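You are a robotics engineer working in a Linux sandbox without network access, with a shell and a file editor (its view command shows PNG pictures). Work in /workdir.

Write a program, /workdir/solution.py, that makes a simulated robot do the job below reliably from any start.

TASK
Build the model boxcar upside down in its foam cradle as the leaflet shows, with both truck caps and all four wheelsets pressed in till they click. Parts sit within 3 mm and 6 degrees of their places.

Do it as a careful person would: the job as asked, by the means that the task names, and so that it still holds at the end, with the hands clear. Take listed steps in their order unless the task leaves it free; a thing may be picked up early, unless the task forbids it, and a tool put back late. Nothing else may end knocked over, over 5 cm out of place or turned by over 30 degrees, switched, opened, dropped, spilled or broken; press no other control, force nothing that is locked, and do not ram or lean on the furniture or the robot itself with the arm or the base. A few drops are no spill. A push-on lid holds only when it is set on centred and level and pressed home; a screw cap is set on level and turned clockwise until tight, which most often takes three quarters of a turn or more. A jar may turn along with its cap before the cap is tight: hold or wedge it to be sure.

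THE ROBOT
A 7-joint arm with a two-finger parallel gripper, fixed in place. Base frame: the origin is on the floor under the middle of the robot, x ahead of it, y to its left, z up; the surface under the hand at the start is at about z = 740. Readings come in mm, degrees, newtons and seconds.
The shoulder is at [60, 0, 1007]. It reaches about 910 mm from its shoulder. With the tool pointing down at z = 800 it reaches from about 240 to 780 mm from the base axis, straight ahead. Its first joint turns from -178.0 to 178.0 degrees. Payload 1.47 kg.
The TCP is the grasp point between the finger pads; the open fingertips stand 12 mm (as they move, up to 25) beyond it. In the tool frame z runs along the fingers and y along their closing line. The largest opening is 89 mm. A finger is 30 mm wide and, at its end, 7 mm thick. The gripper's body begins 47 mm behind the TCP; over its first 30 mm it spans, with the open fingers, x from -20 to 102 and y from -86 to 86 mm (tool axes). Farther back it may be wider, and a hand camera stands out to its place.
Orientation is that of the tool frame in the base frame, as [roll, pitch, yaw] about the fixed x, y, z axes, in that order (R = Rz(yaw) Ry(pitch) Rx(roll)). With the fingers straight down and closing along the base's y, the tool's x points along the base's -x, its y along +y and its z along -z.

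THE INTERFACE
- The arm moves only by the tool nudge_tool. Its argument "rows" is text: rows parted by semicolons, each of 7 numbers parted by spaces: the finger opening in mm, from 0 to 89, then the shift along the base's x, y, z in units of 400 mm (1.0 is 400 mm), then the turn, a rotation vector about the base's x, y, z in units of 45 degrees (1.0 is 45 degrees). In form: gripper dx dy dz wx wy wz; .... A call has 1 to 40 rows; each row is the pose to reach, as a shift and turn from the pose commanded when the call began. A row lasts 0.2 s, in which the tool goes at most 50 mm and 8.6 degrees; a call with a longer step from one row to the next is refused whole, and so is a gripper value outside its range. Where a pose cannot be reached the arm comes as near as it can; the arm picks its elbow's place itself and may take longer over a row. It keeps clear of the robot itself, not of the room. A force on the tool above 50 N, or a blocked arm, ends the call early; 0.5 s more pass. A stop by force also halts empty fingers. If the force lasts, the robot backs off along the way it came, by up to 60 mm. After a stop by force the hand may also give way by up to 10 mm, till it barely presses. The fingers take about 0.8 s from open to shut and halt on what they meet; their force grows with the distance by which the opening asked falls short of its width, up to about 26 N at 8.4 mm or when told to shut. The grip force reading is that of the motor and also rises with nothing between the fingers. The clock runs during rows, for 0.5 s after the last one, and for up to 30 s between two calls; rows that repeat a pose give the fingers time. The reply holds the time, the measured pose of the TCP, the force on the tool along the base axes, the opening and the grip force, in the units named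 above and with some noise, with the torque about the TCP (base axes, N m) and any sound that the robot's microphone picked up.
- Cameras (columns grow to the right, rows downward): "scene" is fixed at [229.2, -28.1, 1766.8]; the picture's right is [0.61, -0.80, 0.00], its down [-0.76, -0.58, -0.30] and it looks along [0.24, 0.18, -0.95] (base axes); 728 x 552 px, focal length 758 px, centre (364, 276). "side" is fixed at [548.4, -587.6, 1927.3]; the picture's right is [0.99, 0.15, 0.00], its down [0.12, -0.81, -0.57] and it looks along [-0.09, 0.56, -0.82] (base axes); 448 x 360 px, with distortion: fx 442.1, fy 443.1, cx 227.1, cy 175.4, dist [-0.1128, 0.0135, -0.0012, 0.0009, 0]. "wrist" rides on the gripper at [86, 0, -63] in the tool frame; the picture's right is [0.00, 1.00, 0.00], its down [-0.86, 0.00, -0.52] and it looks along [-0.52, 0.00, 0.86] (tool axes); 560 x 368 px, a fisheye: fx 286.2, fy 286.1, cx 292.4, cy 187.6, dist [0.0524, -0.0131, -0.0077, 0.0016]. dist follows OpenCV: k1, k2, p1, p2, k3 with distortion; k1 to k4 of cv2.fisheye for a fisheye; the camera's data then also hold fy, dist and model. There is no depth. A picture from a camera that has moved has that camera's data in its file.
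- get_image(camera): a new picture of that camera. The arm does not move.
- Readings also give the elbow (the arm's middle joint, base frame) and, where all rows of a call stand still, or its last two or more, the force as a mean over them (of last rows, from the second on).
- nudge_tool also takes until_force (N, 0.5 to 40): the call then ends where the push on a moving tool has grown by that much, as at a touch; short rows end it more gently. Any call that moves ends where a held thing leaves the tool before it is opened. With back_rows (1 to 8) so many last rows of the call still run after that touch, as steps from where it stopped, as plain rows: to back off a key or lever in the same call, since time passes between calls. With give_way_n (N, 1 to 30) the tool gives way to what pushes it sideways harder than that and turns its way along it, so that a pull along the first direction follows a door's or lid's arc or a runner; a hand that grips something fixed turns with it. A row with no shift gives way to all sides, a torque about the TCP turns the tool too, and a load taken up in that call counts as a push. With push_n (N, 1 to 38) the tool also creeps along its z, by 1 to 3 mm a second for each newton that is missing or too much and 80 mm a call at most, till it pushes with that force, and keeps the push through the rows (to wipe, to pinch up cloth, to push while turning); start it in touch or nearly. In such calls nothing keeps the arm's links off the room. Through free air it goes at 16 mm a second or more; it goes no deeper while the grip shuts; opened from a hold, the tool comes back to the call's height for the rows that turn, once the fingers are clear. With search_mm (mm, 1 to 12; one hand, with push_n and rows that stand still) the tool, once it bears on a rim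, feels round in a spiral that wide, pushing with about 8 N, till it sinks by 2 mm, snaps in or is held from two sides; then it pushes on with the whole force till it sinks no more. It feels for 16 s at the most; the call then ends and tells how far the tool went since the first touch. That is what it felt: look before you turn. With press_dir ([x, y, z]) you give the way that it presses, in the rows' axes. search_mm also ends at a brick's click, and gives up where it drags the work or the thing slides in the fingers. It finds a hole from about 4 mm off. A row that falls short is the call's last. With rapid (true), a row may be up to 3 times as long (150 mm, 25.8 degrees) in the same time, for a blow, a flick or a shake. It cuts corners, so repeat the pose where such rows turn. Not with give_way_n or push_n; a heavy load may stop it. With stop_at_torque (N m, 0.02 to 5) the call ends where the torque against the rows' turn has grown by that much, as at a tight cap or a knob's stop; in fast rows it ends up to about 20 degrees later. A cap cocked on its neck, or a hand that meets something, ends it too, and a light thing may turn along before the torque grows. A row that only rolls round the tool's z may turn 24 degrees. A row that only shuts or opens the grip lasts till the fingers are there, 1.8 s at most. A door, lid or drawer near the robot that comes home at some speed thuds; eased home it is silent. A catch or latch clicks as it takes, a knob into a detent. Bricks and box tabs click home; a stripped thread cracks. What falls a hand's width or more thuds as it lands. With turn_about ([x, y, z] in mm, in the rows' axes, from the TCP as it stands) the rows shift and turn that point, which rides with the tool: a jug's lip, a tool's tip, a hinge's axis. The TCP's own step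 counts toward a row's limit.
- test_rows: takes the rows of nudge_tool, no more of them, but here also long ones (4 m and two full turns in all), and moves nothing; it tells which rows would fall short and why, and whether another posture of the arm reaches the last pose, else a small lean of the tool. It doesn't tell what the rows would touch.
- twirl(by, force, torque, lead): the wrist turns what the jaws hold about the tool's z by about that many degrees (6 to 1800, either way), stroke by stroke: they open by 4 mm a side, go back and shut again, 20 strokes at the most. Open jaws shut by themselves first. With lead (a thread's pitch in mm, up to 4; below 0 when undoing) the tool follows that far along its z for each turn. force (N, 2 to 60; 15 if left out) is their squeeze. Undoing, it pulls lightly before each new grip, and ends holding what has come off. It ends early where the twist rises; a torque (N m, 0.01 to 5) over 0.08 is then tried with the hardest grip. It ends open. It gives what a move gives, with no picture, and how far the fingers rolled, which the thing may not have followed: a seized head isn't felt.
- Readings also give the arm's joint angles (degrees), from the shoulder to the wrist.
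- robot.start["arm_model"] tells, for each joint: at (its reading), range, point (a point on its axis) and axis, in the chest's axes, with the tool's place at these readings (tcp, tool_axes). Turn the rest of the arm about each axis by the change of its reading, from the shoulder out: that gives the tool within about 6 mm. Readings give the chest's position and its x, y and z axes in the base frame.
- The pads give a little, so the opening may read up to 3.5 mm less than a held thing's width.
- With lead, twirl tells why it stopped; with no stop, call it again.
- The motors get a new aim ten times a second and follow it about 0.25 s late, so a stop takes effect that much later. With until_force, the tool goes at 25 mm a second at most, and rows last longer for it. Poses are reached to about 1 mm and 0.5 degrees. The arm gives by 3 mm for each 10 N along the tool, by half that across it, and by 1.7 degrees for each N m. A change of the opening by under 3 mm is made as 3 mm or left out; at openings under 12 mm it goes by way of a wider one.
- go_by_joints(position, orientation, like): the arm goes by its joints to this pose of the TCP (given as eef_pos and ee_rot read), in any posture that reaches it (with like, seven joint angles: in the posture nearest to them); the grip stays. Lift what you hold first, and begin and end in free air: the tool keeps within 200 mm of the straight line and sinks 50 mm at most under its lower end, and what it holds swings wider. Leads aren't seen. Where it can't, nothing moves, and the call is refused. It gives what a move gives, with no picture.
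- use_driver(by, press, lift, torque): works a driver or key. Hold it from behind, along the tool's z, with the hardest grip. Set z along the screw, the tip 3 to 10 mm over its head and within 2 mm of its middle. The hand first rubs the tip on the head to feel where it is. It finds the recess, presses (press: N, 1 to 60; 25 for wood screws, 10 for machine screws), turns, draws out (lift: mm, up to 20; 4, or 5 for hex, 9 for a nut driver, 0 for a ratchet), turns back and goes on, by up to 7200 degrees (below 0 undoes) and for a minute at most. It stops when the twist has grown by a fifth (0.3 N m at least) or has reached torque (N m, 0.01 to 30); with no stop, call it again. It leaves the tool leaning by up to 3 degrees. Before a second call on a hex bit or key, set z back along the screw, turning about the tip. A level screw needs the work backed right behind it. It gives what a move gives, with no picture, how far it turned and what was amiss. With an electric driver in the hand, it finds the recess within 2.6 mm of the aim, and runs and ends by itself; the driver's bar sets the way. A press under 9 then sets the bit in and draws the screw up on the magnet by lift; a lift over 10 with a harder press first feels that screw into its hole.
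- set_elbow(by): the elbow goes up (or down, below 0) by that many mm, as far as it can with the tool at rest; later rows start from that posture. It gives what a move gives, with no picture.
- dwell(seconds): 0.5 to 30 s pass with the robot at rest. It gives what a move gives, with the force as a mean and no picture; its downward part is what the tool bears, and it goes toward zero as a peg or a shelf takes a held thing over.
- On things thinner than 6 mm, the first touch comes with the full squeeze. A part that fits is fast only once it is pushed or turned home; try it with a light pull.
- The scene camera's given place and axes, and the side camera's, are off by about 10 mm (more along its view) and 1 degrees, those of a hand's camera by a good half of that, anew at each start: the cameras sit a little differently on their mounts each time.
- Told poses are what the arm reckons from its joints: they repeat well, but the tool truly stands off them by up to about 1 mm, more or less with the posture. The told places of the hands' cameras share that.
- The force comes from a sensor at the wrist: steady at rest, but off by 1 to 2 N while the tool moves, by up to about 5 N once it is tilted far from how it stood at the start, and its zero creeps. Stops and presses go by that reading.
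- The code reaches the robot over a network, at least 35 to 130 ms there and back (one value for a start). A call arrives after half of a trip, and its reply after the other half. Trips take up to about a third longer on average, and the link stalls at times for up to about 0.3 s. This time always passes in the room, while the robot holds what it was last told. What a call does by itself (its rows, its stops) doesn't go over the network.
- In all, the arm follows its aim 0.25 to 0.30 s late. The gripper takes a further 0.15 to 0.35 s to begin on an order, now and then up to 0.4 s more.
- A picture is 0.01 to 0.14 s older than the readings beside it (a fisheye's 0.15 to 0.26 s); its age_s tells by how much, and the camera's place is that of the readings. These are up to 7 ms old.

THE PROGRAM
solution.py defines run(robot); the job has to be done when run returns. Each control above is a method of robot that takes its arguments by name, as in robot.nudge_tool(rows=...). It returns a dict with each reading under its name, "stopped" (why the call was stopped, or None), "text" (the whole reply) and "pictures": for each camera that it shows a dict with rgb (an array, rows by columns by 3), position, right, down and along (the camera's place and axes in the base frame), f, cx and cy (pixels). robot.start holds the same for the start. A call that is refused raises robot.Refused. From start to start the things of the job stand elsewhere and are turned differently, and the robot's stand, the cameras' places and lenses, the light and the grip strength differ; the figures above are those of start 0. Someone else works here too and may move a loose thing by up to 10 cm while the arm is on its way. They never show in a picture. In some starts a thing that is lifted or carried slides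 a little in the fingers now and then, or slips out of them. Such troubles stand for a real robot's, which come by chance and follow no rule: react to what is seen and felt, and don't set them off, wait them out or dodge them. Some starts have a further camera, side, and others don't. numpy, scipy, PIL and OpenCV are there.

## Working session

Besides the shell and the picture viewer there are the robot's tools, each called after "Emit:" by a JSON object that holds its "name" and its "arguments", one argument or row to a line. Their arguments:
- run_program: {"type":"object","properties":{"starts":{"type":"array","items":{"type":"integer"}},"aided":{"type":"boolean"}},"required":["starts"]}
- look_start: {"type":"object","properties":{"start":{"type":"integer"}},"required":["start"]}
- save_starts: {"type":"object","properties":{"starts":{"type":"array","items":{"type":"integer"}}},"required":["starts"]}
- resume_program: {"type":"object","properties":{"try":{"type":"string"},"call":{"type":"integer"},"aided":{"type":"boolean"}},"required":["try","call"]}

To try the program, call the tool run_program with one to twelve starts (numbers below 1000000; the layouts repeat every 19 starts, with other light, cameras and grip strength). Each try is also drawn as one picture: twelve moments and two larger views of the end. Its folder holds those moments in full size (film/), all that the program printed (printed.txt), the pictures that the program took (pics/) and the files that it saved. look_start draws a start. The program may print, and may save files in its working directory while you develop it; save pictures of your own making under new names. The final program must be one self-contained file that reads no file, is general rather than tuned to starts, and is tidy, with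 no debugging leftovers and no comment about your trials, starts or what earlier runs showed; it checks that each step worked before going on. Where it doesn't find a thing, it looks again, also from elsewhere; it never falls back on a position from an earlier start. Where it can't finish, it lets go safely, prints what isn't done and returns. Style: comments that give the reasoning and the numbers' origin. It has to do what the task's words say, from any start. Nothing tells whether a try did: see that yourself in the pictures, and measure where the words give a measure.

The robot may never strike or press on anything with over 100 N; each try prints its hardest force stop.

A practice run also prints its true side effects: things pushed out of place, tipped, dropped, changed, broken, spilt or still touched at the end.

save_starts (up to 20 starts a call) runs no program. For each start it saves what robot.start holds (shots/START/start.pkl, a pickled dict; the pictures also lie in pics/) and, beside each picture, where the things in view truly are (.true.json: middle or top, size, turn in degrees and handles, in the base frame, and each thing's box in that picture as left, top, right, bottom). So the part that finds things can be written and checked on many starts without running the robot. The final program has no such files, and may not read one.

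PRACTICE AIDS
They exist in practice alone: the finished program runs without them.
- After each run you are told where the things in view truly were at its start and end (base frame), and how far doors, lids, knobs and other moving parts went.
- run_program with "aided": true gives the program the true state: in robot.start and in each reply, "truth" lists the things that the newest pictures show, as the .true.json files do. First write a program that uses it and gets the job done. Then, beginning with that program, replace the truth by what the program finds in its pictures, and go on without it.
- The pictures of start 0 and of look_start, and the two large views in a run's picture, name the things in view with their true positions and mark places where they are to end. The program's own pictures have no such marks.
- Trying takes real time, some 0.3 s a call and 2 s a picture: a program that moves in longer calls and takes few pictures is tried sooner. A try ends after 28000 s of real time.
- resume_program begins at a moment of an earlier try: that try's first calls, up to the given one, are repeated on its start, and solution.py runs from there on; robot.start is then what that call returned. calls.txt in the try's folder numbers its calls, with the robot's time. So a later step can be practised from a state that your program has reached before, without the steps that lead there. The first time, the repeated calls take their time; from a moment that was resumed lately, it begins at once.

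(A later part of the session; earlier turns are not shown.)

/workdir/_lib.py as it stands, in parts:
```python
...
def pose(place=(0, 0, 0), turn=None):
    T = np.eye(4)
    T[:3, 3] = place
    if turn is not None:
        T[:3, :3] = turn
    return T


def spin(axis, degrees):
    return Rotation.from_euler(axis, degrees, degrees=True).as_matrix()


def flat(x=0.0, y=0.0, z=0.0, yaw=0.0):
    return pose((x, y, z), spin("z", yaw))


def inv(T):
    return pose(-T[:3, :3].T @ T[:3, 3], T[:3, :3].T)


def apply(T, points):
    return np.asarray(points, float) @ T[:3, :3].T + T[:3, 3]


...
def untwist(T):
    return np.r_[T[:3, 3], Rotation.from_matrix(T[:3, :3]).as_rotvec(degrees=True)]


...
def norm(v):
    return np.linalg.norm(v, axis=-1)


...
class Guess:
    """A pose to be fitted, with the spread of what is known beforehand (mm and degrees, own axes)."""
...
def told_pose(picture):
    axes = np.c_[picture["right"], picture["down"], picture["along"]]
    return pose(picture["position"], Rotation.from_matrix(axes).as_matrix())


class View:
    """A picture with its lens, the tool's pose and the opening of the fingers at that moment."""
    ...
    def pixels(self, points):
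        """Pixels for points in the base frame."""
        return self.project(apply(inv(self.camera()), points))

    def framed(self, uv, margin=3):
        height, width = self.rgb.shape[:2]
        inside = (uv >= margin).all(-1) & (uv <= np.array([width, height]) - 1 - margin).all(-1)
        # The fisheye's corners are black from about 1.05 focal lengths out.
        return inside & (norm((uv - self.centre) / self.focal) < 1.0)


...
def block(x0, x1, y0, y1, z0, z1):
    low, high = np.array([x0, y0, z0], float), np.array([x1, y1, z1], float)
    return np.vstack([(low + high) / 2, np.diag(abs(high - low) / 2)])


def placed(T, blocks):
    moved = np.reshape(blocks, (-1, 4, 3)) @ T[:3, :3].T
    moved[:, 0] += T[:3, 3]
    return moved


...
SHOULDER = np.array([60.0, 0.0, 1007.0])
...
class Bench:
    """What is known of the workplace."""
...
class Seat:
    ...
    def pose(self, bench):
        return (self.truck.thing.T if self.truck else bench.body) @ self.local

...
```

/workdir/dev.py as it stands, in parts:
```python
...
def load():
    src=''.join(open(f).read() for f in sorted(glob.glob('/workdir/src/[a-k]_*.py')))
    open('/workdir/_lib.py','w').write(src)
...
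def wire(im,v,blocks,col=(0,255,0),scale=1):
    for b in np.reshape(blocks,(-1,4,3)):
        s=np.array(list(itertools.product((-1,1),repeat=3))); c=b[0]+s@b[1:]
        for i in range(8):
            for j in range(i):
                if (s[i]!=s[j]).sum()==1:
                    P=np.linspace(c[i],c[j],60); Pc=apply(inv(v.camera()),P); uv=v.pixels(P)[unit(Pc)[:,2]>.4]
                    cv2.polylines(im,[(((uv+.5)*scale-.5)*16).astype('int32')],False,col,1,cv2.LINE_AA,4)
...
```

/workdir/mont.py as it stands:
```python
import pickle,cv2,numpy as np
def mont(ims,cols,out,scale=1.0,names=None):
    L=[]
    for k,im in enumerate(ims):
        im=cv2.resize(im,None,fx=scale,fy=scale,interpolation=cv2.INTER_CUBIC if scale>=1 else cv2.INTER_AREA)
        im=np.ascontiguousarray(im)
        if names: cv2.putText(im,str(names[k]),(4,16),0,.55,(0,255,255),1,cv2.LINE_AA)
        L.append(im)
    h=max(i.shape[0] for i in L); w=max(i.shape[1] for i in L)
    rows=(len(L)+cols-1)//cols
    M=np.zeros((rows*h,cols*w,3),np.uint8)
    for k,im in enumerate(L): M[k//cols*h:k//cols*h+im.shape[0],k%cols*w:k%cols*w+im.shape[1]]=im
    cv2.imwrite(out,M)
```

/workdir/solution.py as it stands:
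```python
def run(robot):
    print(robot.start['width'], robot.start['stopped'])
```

View /workdir/v/a.png

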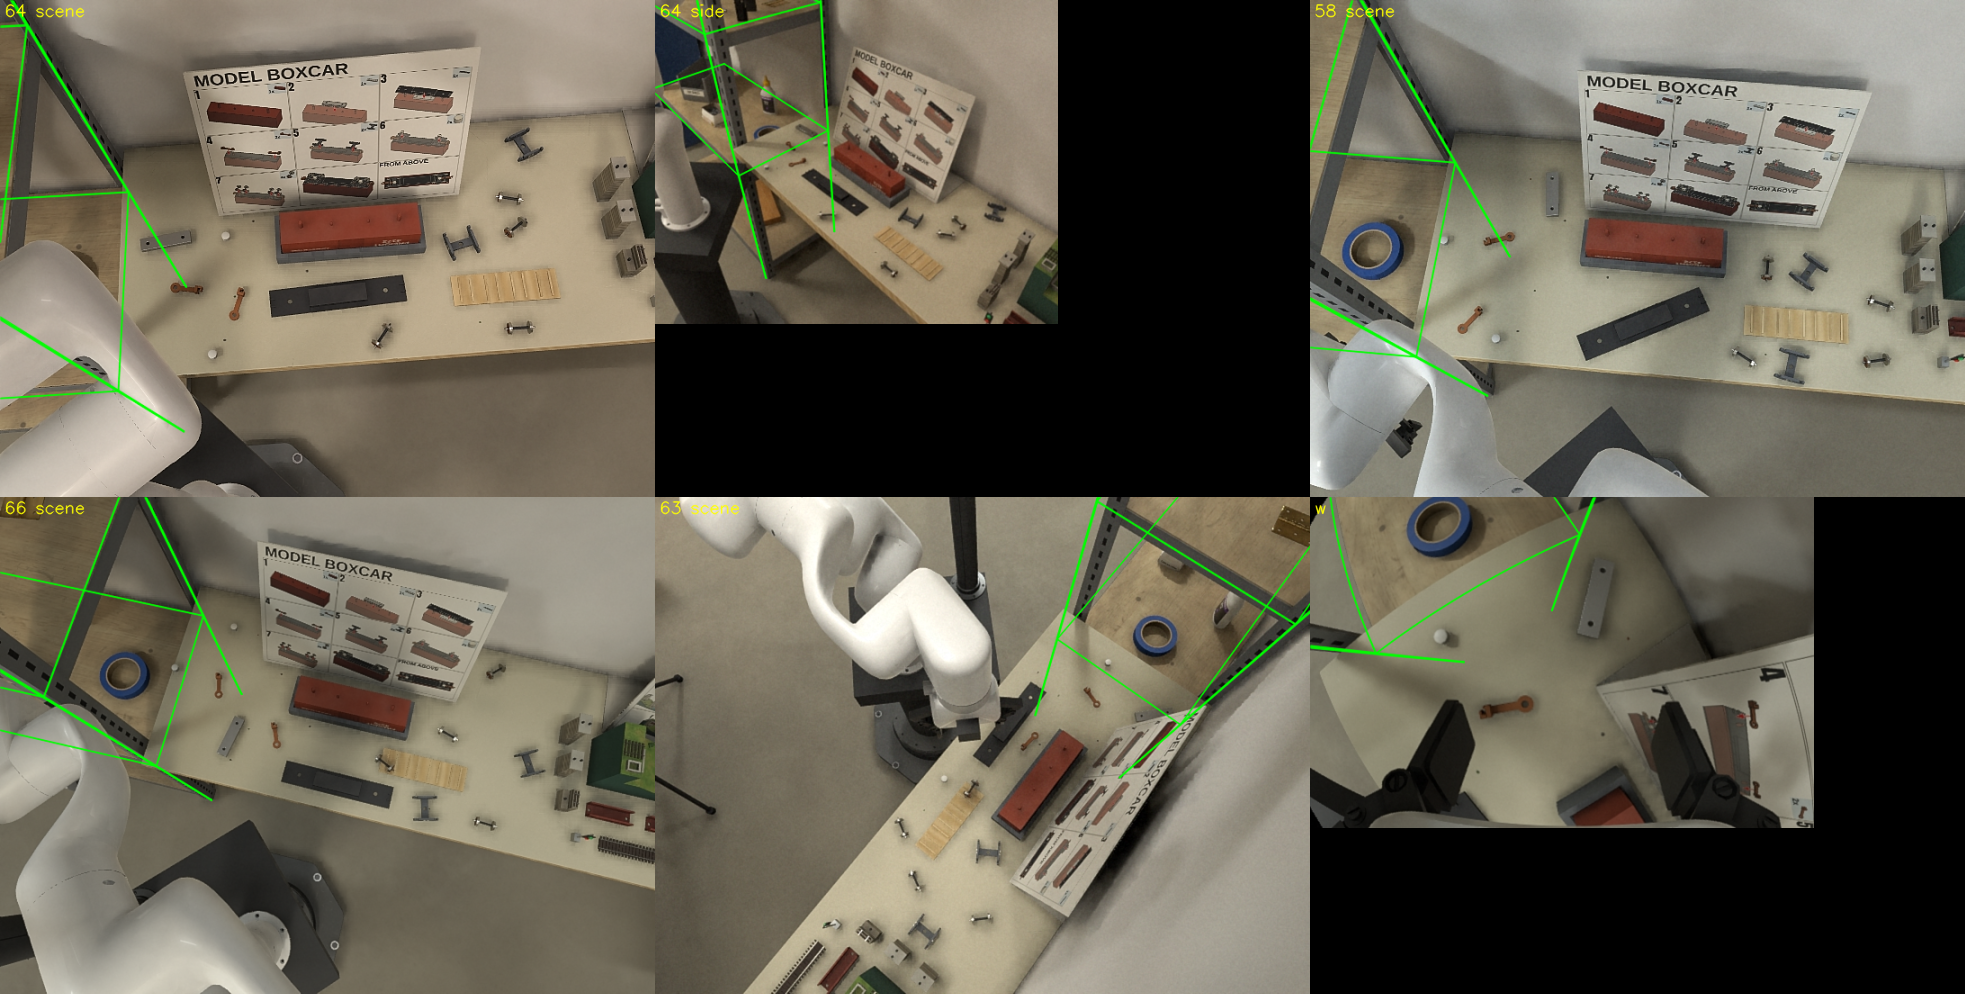

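```bash
cd /workdir && cat > v/a.py <<'E'
import sys,os,glob; sys.path.insert(0,'/workdir')
from dev import *
L=pickle.load(open(f'runs/015_start64/log.pkl','rb')); st=L['start']
F=sorted(glob.glob('runs/015_start64/film/*'))
print(F[-3:])
ims=[cv2.resize(st['pictures']['side']['rgb'][:240,:280,::-1].copy(),None,fx=2.6,fy=2.6,interpolation=cv2.INTER_CUBIC),st['pictures']['wrist']['rgb'][...,::-1].copy()]
im=cv2.imread('runs/015_start64/film.png'); print(im.shape)
ims+=[im[-im.shape[0]*2//5:,:im.shape[1]//2],im[-im.shape[0]*2//5:,im.shape[1]//2:]]
mont(ims,2,'v/a.png',1)
b=Bench(flat(530,163,804,-45))
for p in st['arm_model']['point']: print(apply(inv(b.frame),np.array(p)+[0,0,1007]))
for k in (1,3,5,7,39):
    r=L['log'][k][2]; print(apply(inv(b.frame),r['eef_pos']),r['contact_force'])
E
python v/a.py
```

```text
['runs/015_start64/film/09_28s.png', 'runs/015_start64/film/10_28s.png', 'runs/015_start64/film/11_28s.png']
(1000, 1280, 3)
[-217.08 -447.6   267.  ]
[-217.08 -447.6   267.  ]
[-223.45 -437.98  559.8 ]
[-252.72 -394.42  557.7 ]
[-444.91 -107.62  622.1 ]
[-444.91 -107.62  622.1 ]
[-487.06  -44.55  524.9 ]
[-455.8   -49.92  374.  ] [-0.4, 0.1, 0.1]
[-459.55  -40.8   373.  ] [-0.1, -0.3, 0.1]
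[-442.3   -44.05  372.8 ] [0.0, 0.2, -0.4]
[-441.16  -45.18  371.3 ] [-0.1, -0.2, 0.3]
[-427.66  -32.67  365.8 ] [-0.6, 0.2, 4.2]
```

View /workdir/v/a.png

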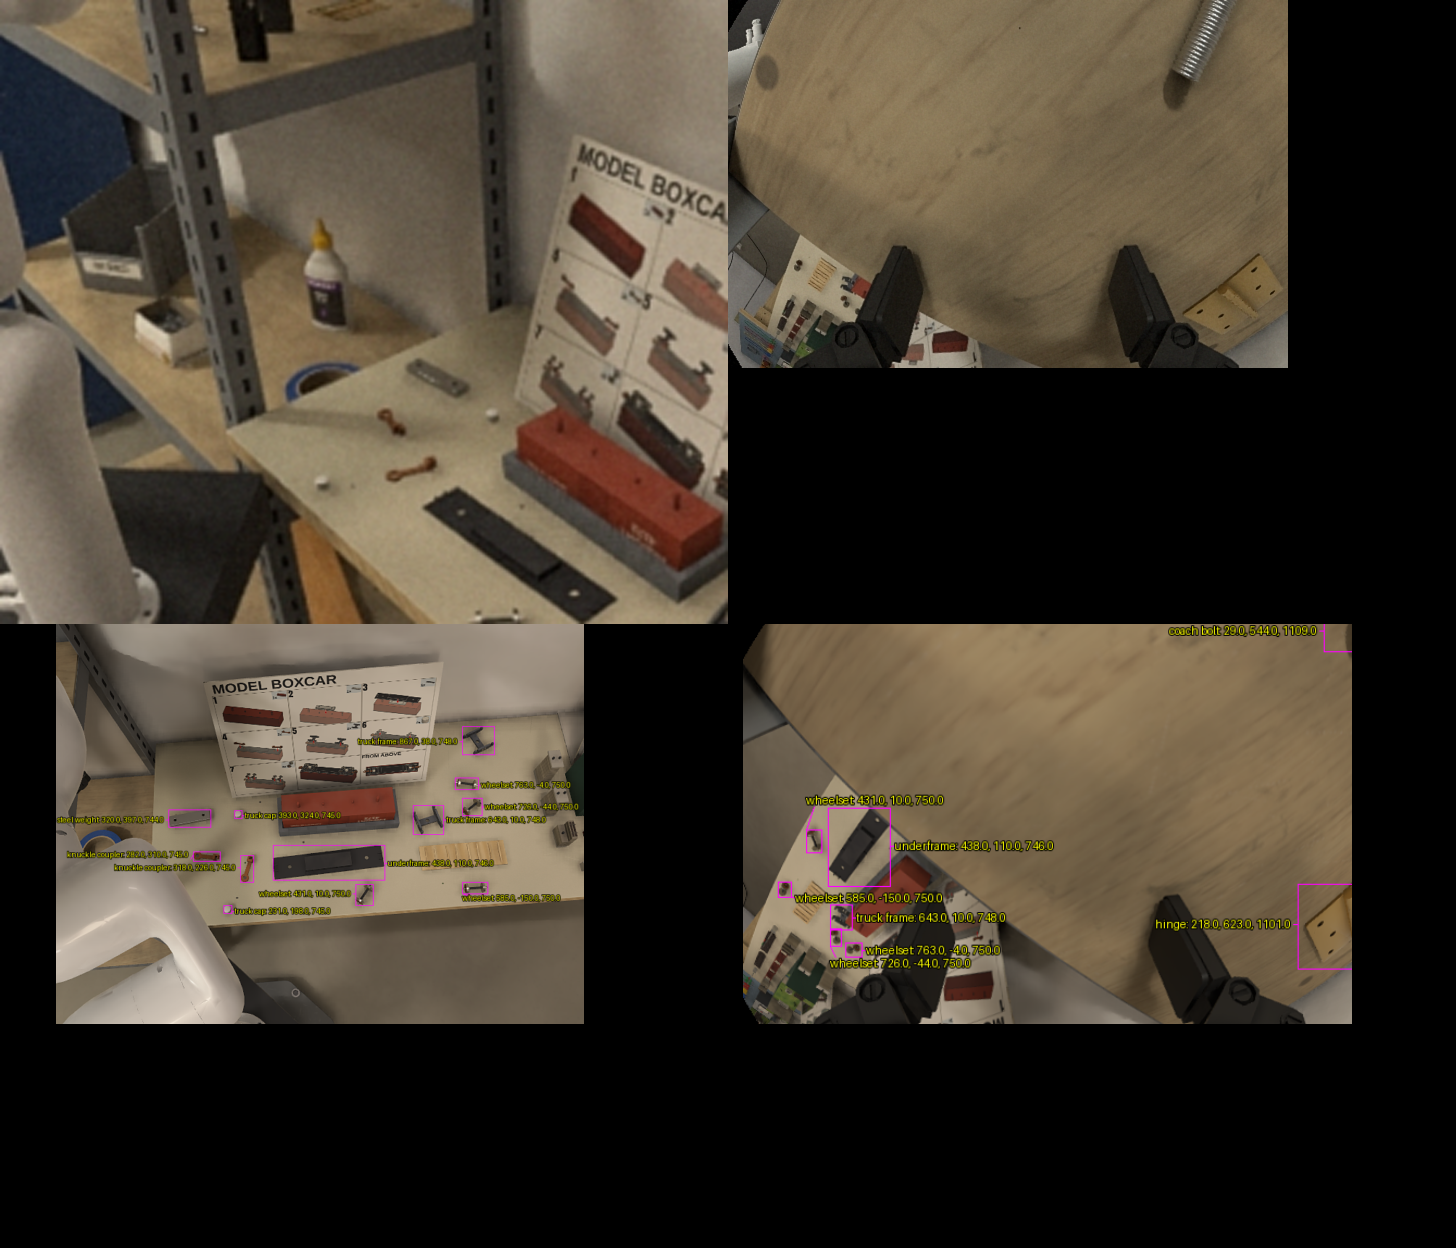

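```bash
cd /workdir && cat > v/ik.py <<'E'
import sys,os,glob; sys.path.insert(0,'/workdir')
from dev import *
LINKS=[(0,0,0),(-90,0,0),(90,0,293),(90,52.5,0),(90,77.5,342.5),(90,0,0),(-90,76,0)]
FIX=[pose(turn=spin('x',a))@pose((x,0,d)) for a,x,d in LINKS]
def rz(q):
    c,s=np.cos(np.radians(q)),np.sin(np.radians(q)); return np.array([[c,-s,0,0],[s,c,0,0],[0,0,1,0],[0,0,0,1.]])
def fk(q):
    T=pose(SHOULDER); F=[]
    for A,a in zip(FIX,q): T=T@A@rz(a); F.append(T)
    return np.array(F)
TOOL=flat(z=247)
def tool_of(r): return pose(r['eef_pos'],Rotation.from_euler('xyz',r['ee_rot'],degrees=True).as_matrix())
def jac(F):
    p=(F[-1]@TOOL)[:3,3]; z=F[:,:3,2]
    return np.vstack([np.radians(np.cross(z,p-F[:,:3,3])).T,z.T])
def step(q,goal,pull=None,W=np.ones(7)):
    for _ in range(3):
        F=fk(q); T=F[-1]@TOOL
        e=np.r_[(goal-T)[:3,3],Rotation.from_matrix(goal[:3,:3]@T[:3,:3].T).as_rotvec(degrees=True)]
        J=jac(F)*W; q=q+W*(np.linalg.pinv(J)@e)
    return q
def moves(pat):
  for f in sorted(glob.glob(pat)):
    L=pickle.load(open(f,'rb')); prev=L['start']
    for n,kw,r in L['log']:
        if 'joint angles' not in r: continue
        if n=='nudge_tool' and not r['stopped'] and len(kw)==1:
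            R=np.array([[float(x) for x in row.split()] for row in kw['rows'].split(';')]); T0=tool_of(prev)
            P=[pose(T0[:3,3]+400*x[1:4],Rotation.from_rotvec(45*x[4:],degrees=True).as_matrix()@T0[:3,:3]) for x in R]
            yield np.array(prev['joint angles']),P,np.array(r['joint angles']),tool_of(r)
        prev=r
if __name__=='__main__':
  M=list(moves('runs/015_start6[0378]/log.pkl'))
  E=np.array([untwist(inv(fk(q1)[-1]@TOOL)@T) for q0,P,q1,T in M]); print(E.mean(0),E.std(0))
  big=[m for m in M if len(m[1])>12][::4]
  for q0,P,q1,T in big[:32]:
    q=q0
    for G in P+[T]: q=step(q,G)
    print(len(P),q0.round().astype(int),q1.round().astype(int),(q-q1).round().astype(int),int(norm(fk(q)[3][:3,3]-fk(q1)[3][:3,3])))
E
python v/ik.py
```

```text
[ -76.46  -58.62 -148.67    9.65   -2.29   -0.38] [227.89 276.06 237.1   37.98  31.44  13.14]
22 [  37  -31  -24  120  -12   89 -164] [ 22 -12   7 135  11  38 -23] [-26  -2  25 -90   9   2  -7] 31
23 [  41  -29  -14  130   -7   79 -150] [ 17 -34  17 152  18  42 -18] [ -73  -58   36 -116   61   60  -42] 380
23 [-64 -13 134 130  14  21   0] [-79 -39 143  98  28  53 -10] [-172 -560 -275  -14   98  435 1067] 332
22 [ -73  -21  144  126   20   38 -126] [-75 -10 121 131  12  45 -97] [  800   406   472  -586 -1301  1109   383] 172
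22 [ 12  42  -3  82  30  28 -59] [ 78  36 -17  94  12  52  48] [ 1  0 -1 -8  1  0 -1] 2
15 [ 53  52   0  68   0  60 -74] [ 41  42   1  75  -1  63 -93] [ 1  0 -1 29  1  0 -1] 2
30 [ 18  37 -15  94  12  50 -34] [ 35  42  10  75  -7  64 -90] [ 1  0 -1 29  0  0  0] 1
23 [ 60  30  -4 106   3  45  12] [ 37  42   8  75  -6  63 -90] [ 1  0 -1 29  1  0  0] 1
33 [29 33 -7 99  5 48  0] [ 31  42  13  74 -10  65 -89] [ 0  0  0 32  0  0  0] 0
20 [  0  66  18  48  20  66 -96] [ 31  55 -16  65  13  50  10] [-2 -1  3 50 -4  0  2] 6
36 [ 21  35   2  95  -2  49 -88] [ 41  48 -20  64  15  71  67] [ 0  0 -1 53  1  0  0] 1
22 [  44  -13   -8  110   -2   83 -143] [ 28  -1  -8 123  13  41 -35] [  2   0  -2 -66   0   0   0] 0
28 [ 57  13 -19 130   6  38  85] [ 36  12   4 130  -2  38 -87] [4511 1030  166 1399 1990 -450  532] 130
30 [  34   29  -13   95    7   57 -116] [ 67  34 -20 100  14  49  11] [  0   0   0 -19   0   0   0] 0
36 [ 63  43 -10  84   8  54  53] [ 36  33 -26  94  17  57  49] [ 1  0 -1 -8  1  0  0] 2
24 [ 46  30 -30  98  -5  64 114] [  8  22   0 115   0  43 -48] [  1   0  -1 -50   1   0  -1] 2
14 [  19   24   13  101   -6   56 -100] [ 37   0  18 145   0  34   3] [   1    0   -1 -111    0    0    0] 0
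36 [ 0 41 -8 86  6 54  2] [ 14  25  21 103 -11  54 -94] [  1   0  -1 -26   0   0   0] 1
18 [ 18  73 -31  52  -2  26  50] [ 66  41 -52 142  -2 -23  50] [-29  -9  40 -99  52  -7 -58] 83
```

```bash
cd /workdir && python - <<'E'
s=open('v/ik.py').read()
s=s.replace("FIX=[pose(turn=spin('x',a))@pose((x,0,d)) for a,x,d in LINKS]",
"""FIX=[pose(),pose(turn=spin('x',-90)),pose((0,-293,0),spin('x',90)),pose((52.5,0,0),spin('x',-90)),pose((-77.5,-342.5,0),spin('x',90)),pose(turn=spin('x',-90)),pose((-76,0,0),spin('x',90))]""")
s=s.replace("TOOL=flat(z=247)","TOOL=flat(z=247)")
open('v/ik.py','w').write(s)
E
cat > v/a.py <<'E'
import sys; sys.path.insert(0,'/workdir/v')
from ik import *
L=pickle.load(open(f'runs/015_start64/log.pkl','rb')); m=L['start']['arm_model']
F=fk(m['at'])
for k in range(7): print(F[k][:3,3]-[0,0,1007],m['point'][k],F[k][:3,2],m['axis'][k])
print((F[-1]@TOOL)[:3],m['tcp'],m['tool_axes'])
E
python v/a.py
```

```text
[60.  0.  0.] [60.0, 0.0, 0.0] [0. 0. 1.] [0.0, 0.0, 1.0]
[60.  0.  0.] [60.0, 0.0, 0.0] [-0.98  0.2   0.  ] [-0.9803, 0.1976, 0.0]
[ 62.29  11.38 292.77] [62.3, 11.3, 292.8] [0.01 0.04 1.  ] [0.0078, 0.0387, 0.9992]
[ 72.46  62.84 290.69] [72.4, 62.8, 290.7] [-0.98  0.19  0.  ] [-0.9811, 0.1938, 0.0002]
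[139.34 401.51 355.05] [139.3, 401.5, 355.1] [ 0.19  0.98 -0.04] [0.1936, 0.9803, -0.0382]
[139.34 401.51 355.05] [139.3, 401.5, 355.1] [-0.98  0.19 -0.  ] [-0.9811, 0.1937, -0.0005]
[154.06 476.07 354.91] [154.1, 475.9, 257.9] [ 0. -0. -1.] [0.0001, -0.0017, -1.0]
[[   1.      0.      0.    154.11]
 [   0.     -1.     -0.    475.62]
 [   0.      0.     -1.   1114.91]] [154.1, 475.6, 108.1] [[-1.0, -0.0007, -0.0001], [-0.0007, 1.0, -0.0017], [0.0001, -0.0017, -1.0]]
```

```bash
cd /workdir && sed -i 's/^TOOL=flat(z=247)/TOOL=flat(z=247,yaw=180)/; s/big\[:32\]/big[:24]/' v/ik.py && cat >> v/ik.py <<'E'
  M=list(moves('runs/01[25]*/log.pkl')); big=[m for m in M if len(m[1])>8]; D=[]
  for q0,P,q1,T in big:
    q=q0
    for G in P+[T]: q=step(q,G)
    D.append((norm(fk(q)[3][:3,3]-fk(q1)[3][:3,3]),abs(q-q1).max(),q1[5],q0[5]))
  D=np.array(D); print(len(D),np.percentile(D[:,0],[50,90,99,100]),np.percentile(D[:,1],[50,90,99,100])); print(D[D[:,0]>15])
E
python v/ik.py
```

```text
[ 0.    0.02 -0.22 -0.   -0.    0.  ] [0.4  0.32 0.36 0.05 0.05 0.06]
22 [  37  -31  -24  120  -12   89 -164] [ 22 -12   7 135  11  38 -23] [0 0 0 0 0 0 0] 0
23 [  41  -29  -14  130   -7   79 -150] [ 17 -34  17 152  18  42 -18] [0 0 0 0 0 0 0] 1
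23 [-64 -13 134 130  14  21   0] [-79 -39 143  98  28  53 -10] [0 0 0 0 0 0 0] 0
22 [ -73  -21  144  126   20   38 -126] [-75 -10 121 131  12  45 -97] [ 2 -1 -2  0  1  0 -1] 3
22 [ 12  42  -3  82  30  28 -59] [ 78  36 -17  94  12  52  48] [ 1  0 -2  0  1  0 -1] 3
15 [ 53  52   0  68   0  60 -74] [ 41  42   1  75  -1  63 -93] [ 1  0 -1  0  1  0 -1] 2
30 [ 18  37 -15  94  12  50 -34] [ 35  42  10  75  -7  64 -90] [ 0  0 -1  0  0  0  0] 1
23 [ 60  30  -4 106   3  45  12] [ 37  42   8  75  -6  63 -90] [0 0 0 0 0 0 0] 0
33 [29 33 -7 99  5 48  0] [ 31  42  13  74 -10  65 -89] [0 0 0 0 0 0 0] 0
20 [  0  66  18  48  20  66 -96] [ 31  55 -16  65  13  50  10] [ 1  0 -1  0  1  0  0] 1
36 [ 21  35   2  95  -2  49 -88] [ 41  48 -20  64  15  71  67] [ 0  0 -1  0  1  0  0] 1
22 [  44  -13   -8  110   -2   83 -143] [ 28  -1  -8 123  13  41 -35] [ 1  0 -1  0  0  0  0] 0
28 [ 57  13 -19 130   6  38  85] [ 36  12   4 130  -2  38 -87] [ 1  0 -1  0  0  0  0] 0
30 [  34   29  -13   95    7   57 -116] [ 67  34 -20 100  14  49  11] [0 0 0 0 0 0 0] 0
36 [ 63  43 -10  84   8  54  53] [ 36  33 -26  94  17  57  49] [ 1  0 -1  0  1  0 -1] 2
24 [ 46  30 -30  98  -5  64 114] [  8  22   0 115   0  43 -48] [ 1  0 -1  0  1  0  0] 2
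14 [  19   24   13  101   -6   56 -100] [ 37   0  18 145   0  34   3] [ 1  0 -1  0  0  0  0] 0
36 [ 0 41 -8 86  6 54  2] [ 14  25  21 103 -11  54 -94] [ 1  0 -1  0  0  0  0] 1
18 [ 18  73 -31  52  -2  26  50] [ 66  41 -52 142  -2 -23  50] [ 1  1 -1  0 -2  0  2] 2
450 [  0.85   2.89   7.31 152.24] [  0.72   2.63   5.95 223.72]
[[152.24 223.72   9.    57.9 ]
 [ 30.55  23.    43.7   46.6 ]
 [ 35.21   5.47  46.8   16.1 ]]
```

```bash
cd /workdir && cat > v/a.py <<'E'
import sys; sys.path.insert(0,'/workdir/v')
from ik import *
def links(q):
    F=fk(q)
    return [(placed(F[2],block(-55,55,-55,55,-200,-60)),(0,255,0)),(placed(F[3],block(-55,55,-55,55,-85,85)),(255,0,0)),
      (placed(F[3],block(-125,-20,-190,0,-75,55)),(0,255,255)),(placed(F[4],block(-48,48,-48,100,-190,48)),(0,0,255)),(placed(F[5],block(-120,48,-48,60,-48,48)),(255,0,255))]
ims=[];names=[]
for f in sorted(glob.glob('shots/*/start.pkl'))+glob.glob('runs/01[25]*/log.pkl'):
    s=pickle.load(open(f,'rb')); s=s.get('start',s); q=s['joint angles']
    for cam in ('scene',):
        p=s['pictures'][cam]; v=View(p,told_pose(p),Guess(np.eye(4),np.ones(6))); F=fk(q)
        uv=v.pixels(F[3:,:3,3])
        if v.framed(uv,70).all():
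            im=bgr(v)
            for B,c in links(q): wire(im,v,B,c)
            c=uv[:2].mean(0).astype(int); x0=np.clip(c[0]-250,0,im.shape[1]-500); y0=np.clip(c[1]-220,0,im.shape[0]-440)
            ims.append(im[y0:y0+440,x0:x0+500]); names.append(f[-16:-8])
print(len(ims)); mont(ims[:6],3,'v/a.png',1,names)
E
python v/a.py
```

```text
0Traceback (most recent call last):
  File "/workdir/v/a.py", line 18, in <module>
    print(len(ims)); mont(ims[:6],3,'v/a.png',1,names)
                     ~~~~^^^^^^^^^^^^^^^^^^^^^^^^^^^^^
  File "/workdir/mont.py", line 9, in mont
    h=max(i.shape[0] for i in L); w=max(i.shape[1] for i in L)
ValueError: max() iterable argument is empty
```

View /workdir/v/a.png

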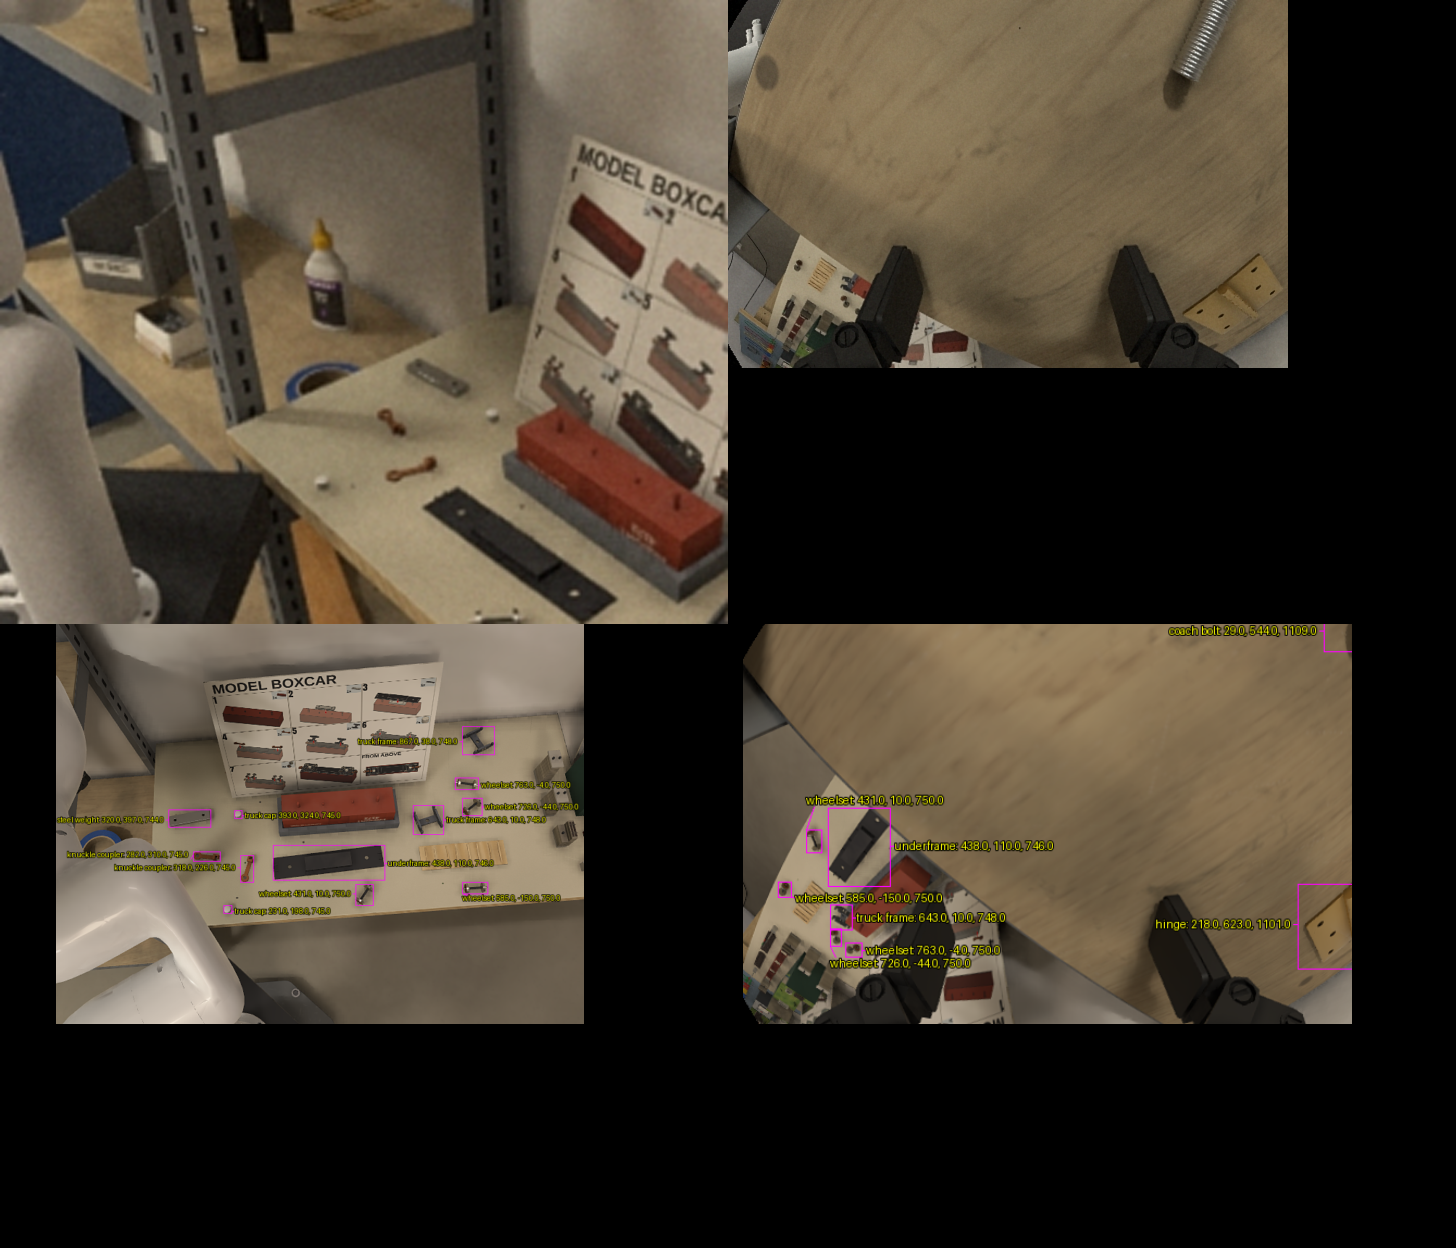

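```bash
cd /workdir; ls; ls src runs | head -80; wc -l src/*.py; cat mk.sh
```

```text
__pycache__
_lib.py
cal0.pkl
det.pkl
dev.py
g.pkl
lay.py
m1.py
m2.py
m3.py
m4.py
m5.py
m6.py
m7.py
map.py
mk.sh
mont.py
pics
runs
shots
solution.py
src
start0
state.py
t_body.py
t_det.py
t_det2.py
t_det3.py
t_grasp.py
t_leaf.py
t_leaf2.py
t_leaf3.py
t_plan.py
truth.py
v
runs:
002_start11
003_start0
004_start0
005_start0
006_start0
006_start10
007_start20
007_start21
007_start22
007_start24
007_start27
007_start28
007_start31
007_start32
007_start34
007_start35
008_start15
009_start15
010_start15
011_start15
012_start38
012_start40
012_start43
012_start53
013_start53
014_start53
015_start58
015_start60
015_start61
015_start63
015_start64
015_start65
015_start66
015_start67
015_start68
015_start69
015_start70
015_start71
016_start58

src:
a_geom.py
b_shape.py
c_parts.py
d_fit.py
e_room.py
f_arm.py
g_pilot.py
h_find.py
i_grasp.py
j_survey.py
k_build.py
x1.py
x2.py
x3.py
xbase.py
y1.py
y2.py
y3.py
y4.py
y5.py
y6.py
y_state.py
z_log.py
    79 src/a_geom.py
   148 src/b_shape.py
   103 src/c_parts.py
   195 src/d_fit.py
   103 src/e_room.py
   114 src/f_arm.py
   183 src/g_pilot.py
   272 src/h_find.py
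    90 src/i_grasp.py
    81 src/j_survey.py
   365 src/k_build.py
    28 src/x1.py
    38 src/x2.py
    41 src/x3.py
    31 src/xbase.py
    28 src/y1.py
    26 src/y2.py
    45 src/y3.py
    20 src/y4.py
    13 src/y5.py
     9 src/y6.py
    10 src/y_state.py
    28 src/z_log.py
  2050 total
#!/bin/bash
# usage: mk.sh main...   builds solution.py from the modules
cd /workdir
cat src/[a-k]_*.py $(for m in "$@"; do echo src/$m.py; done) > solution.py && python -m py_compile solution.py && wc -l solution.py
```

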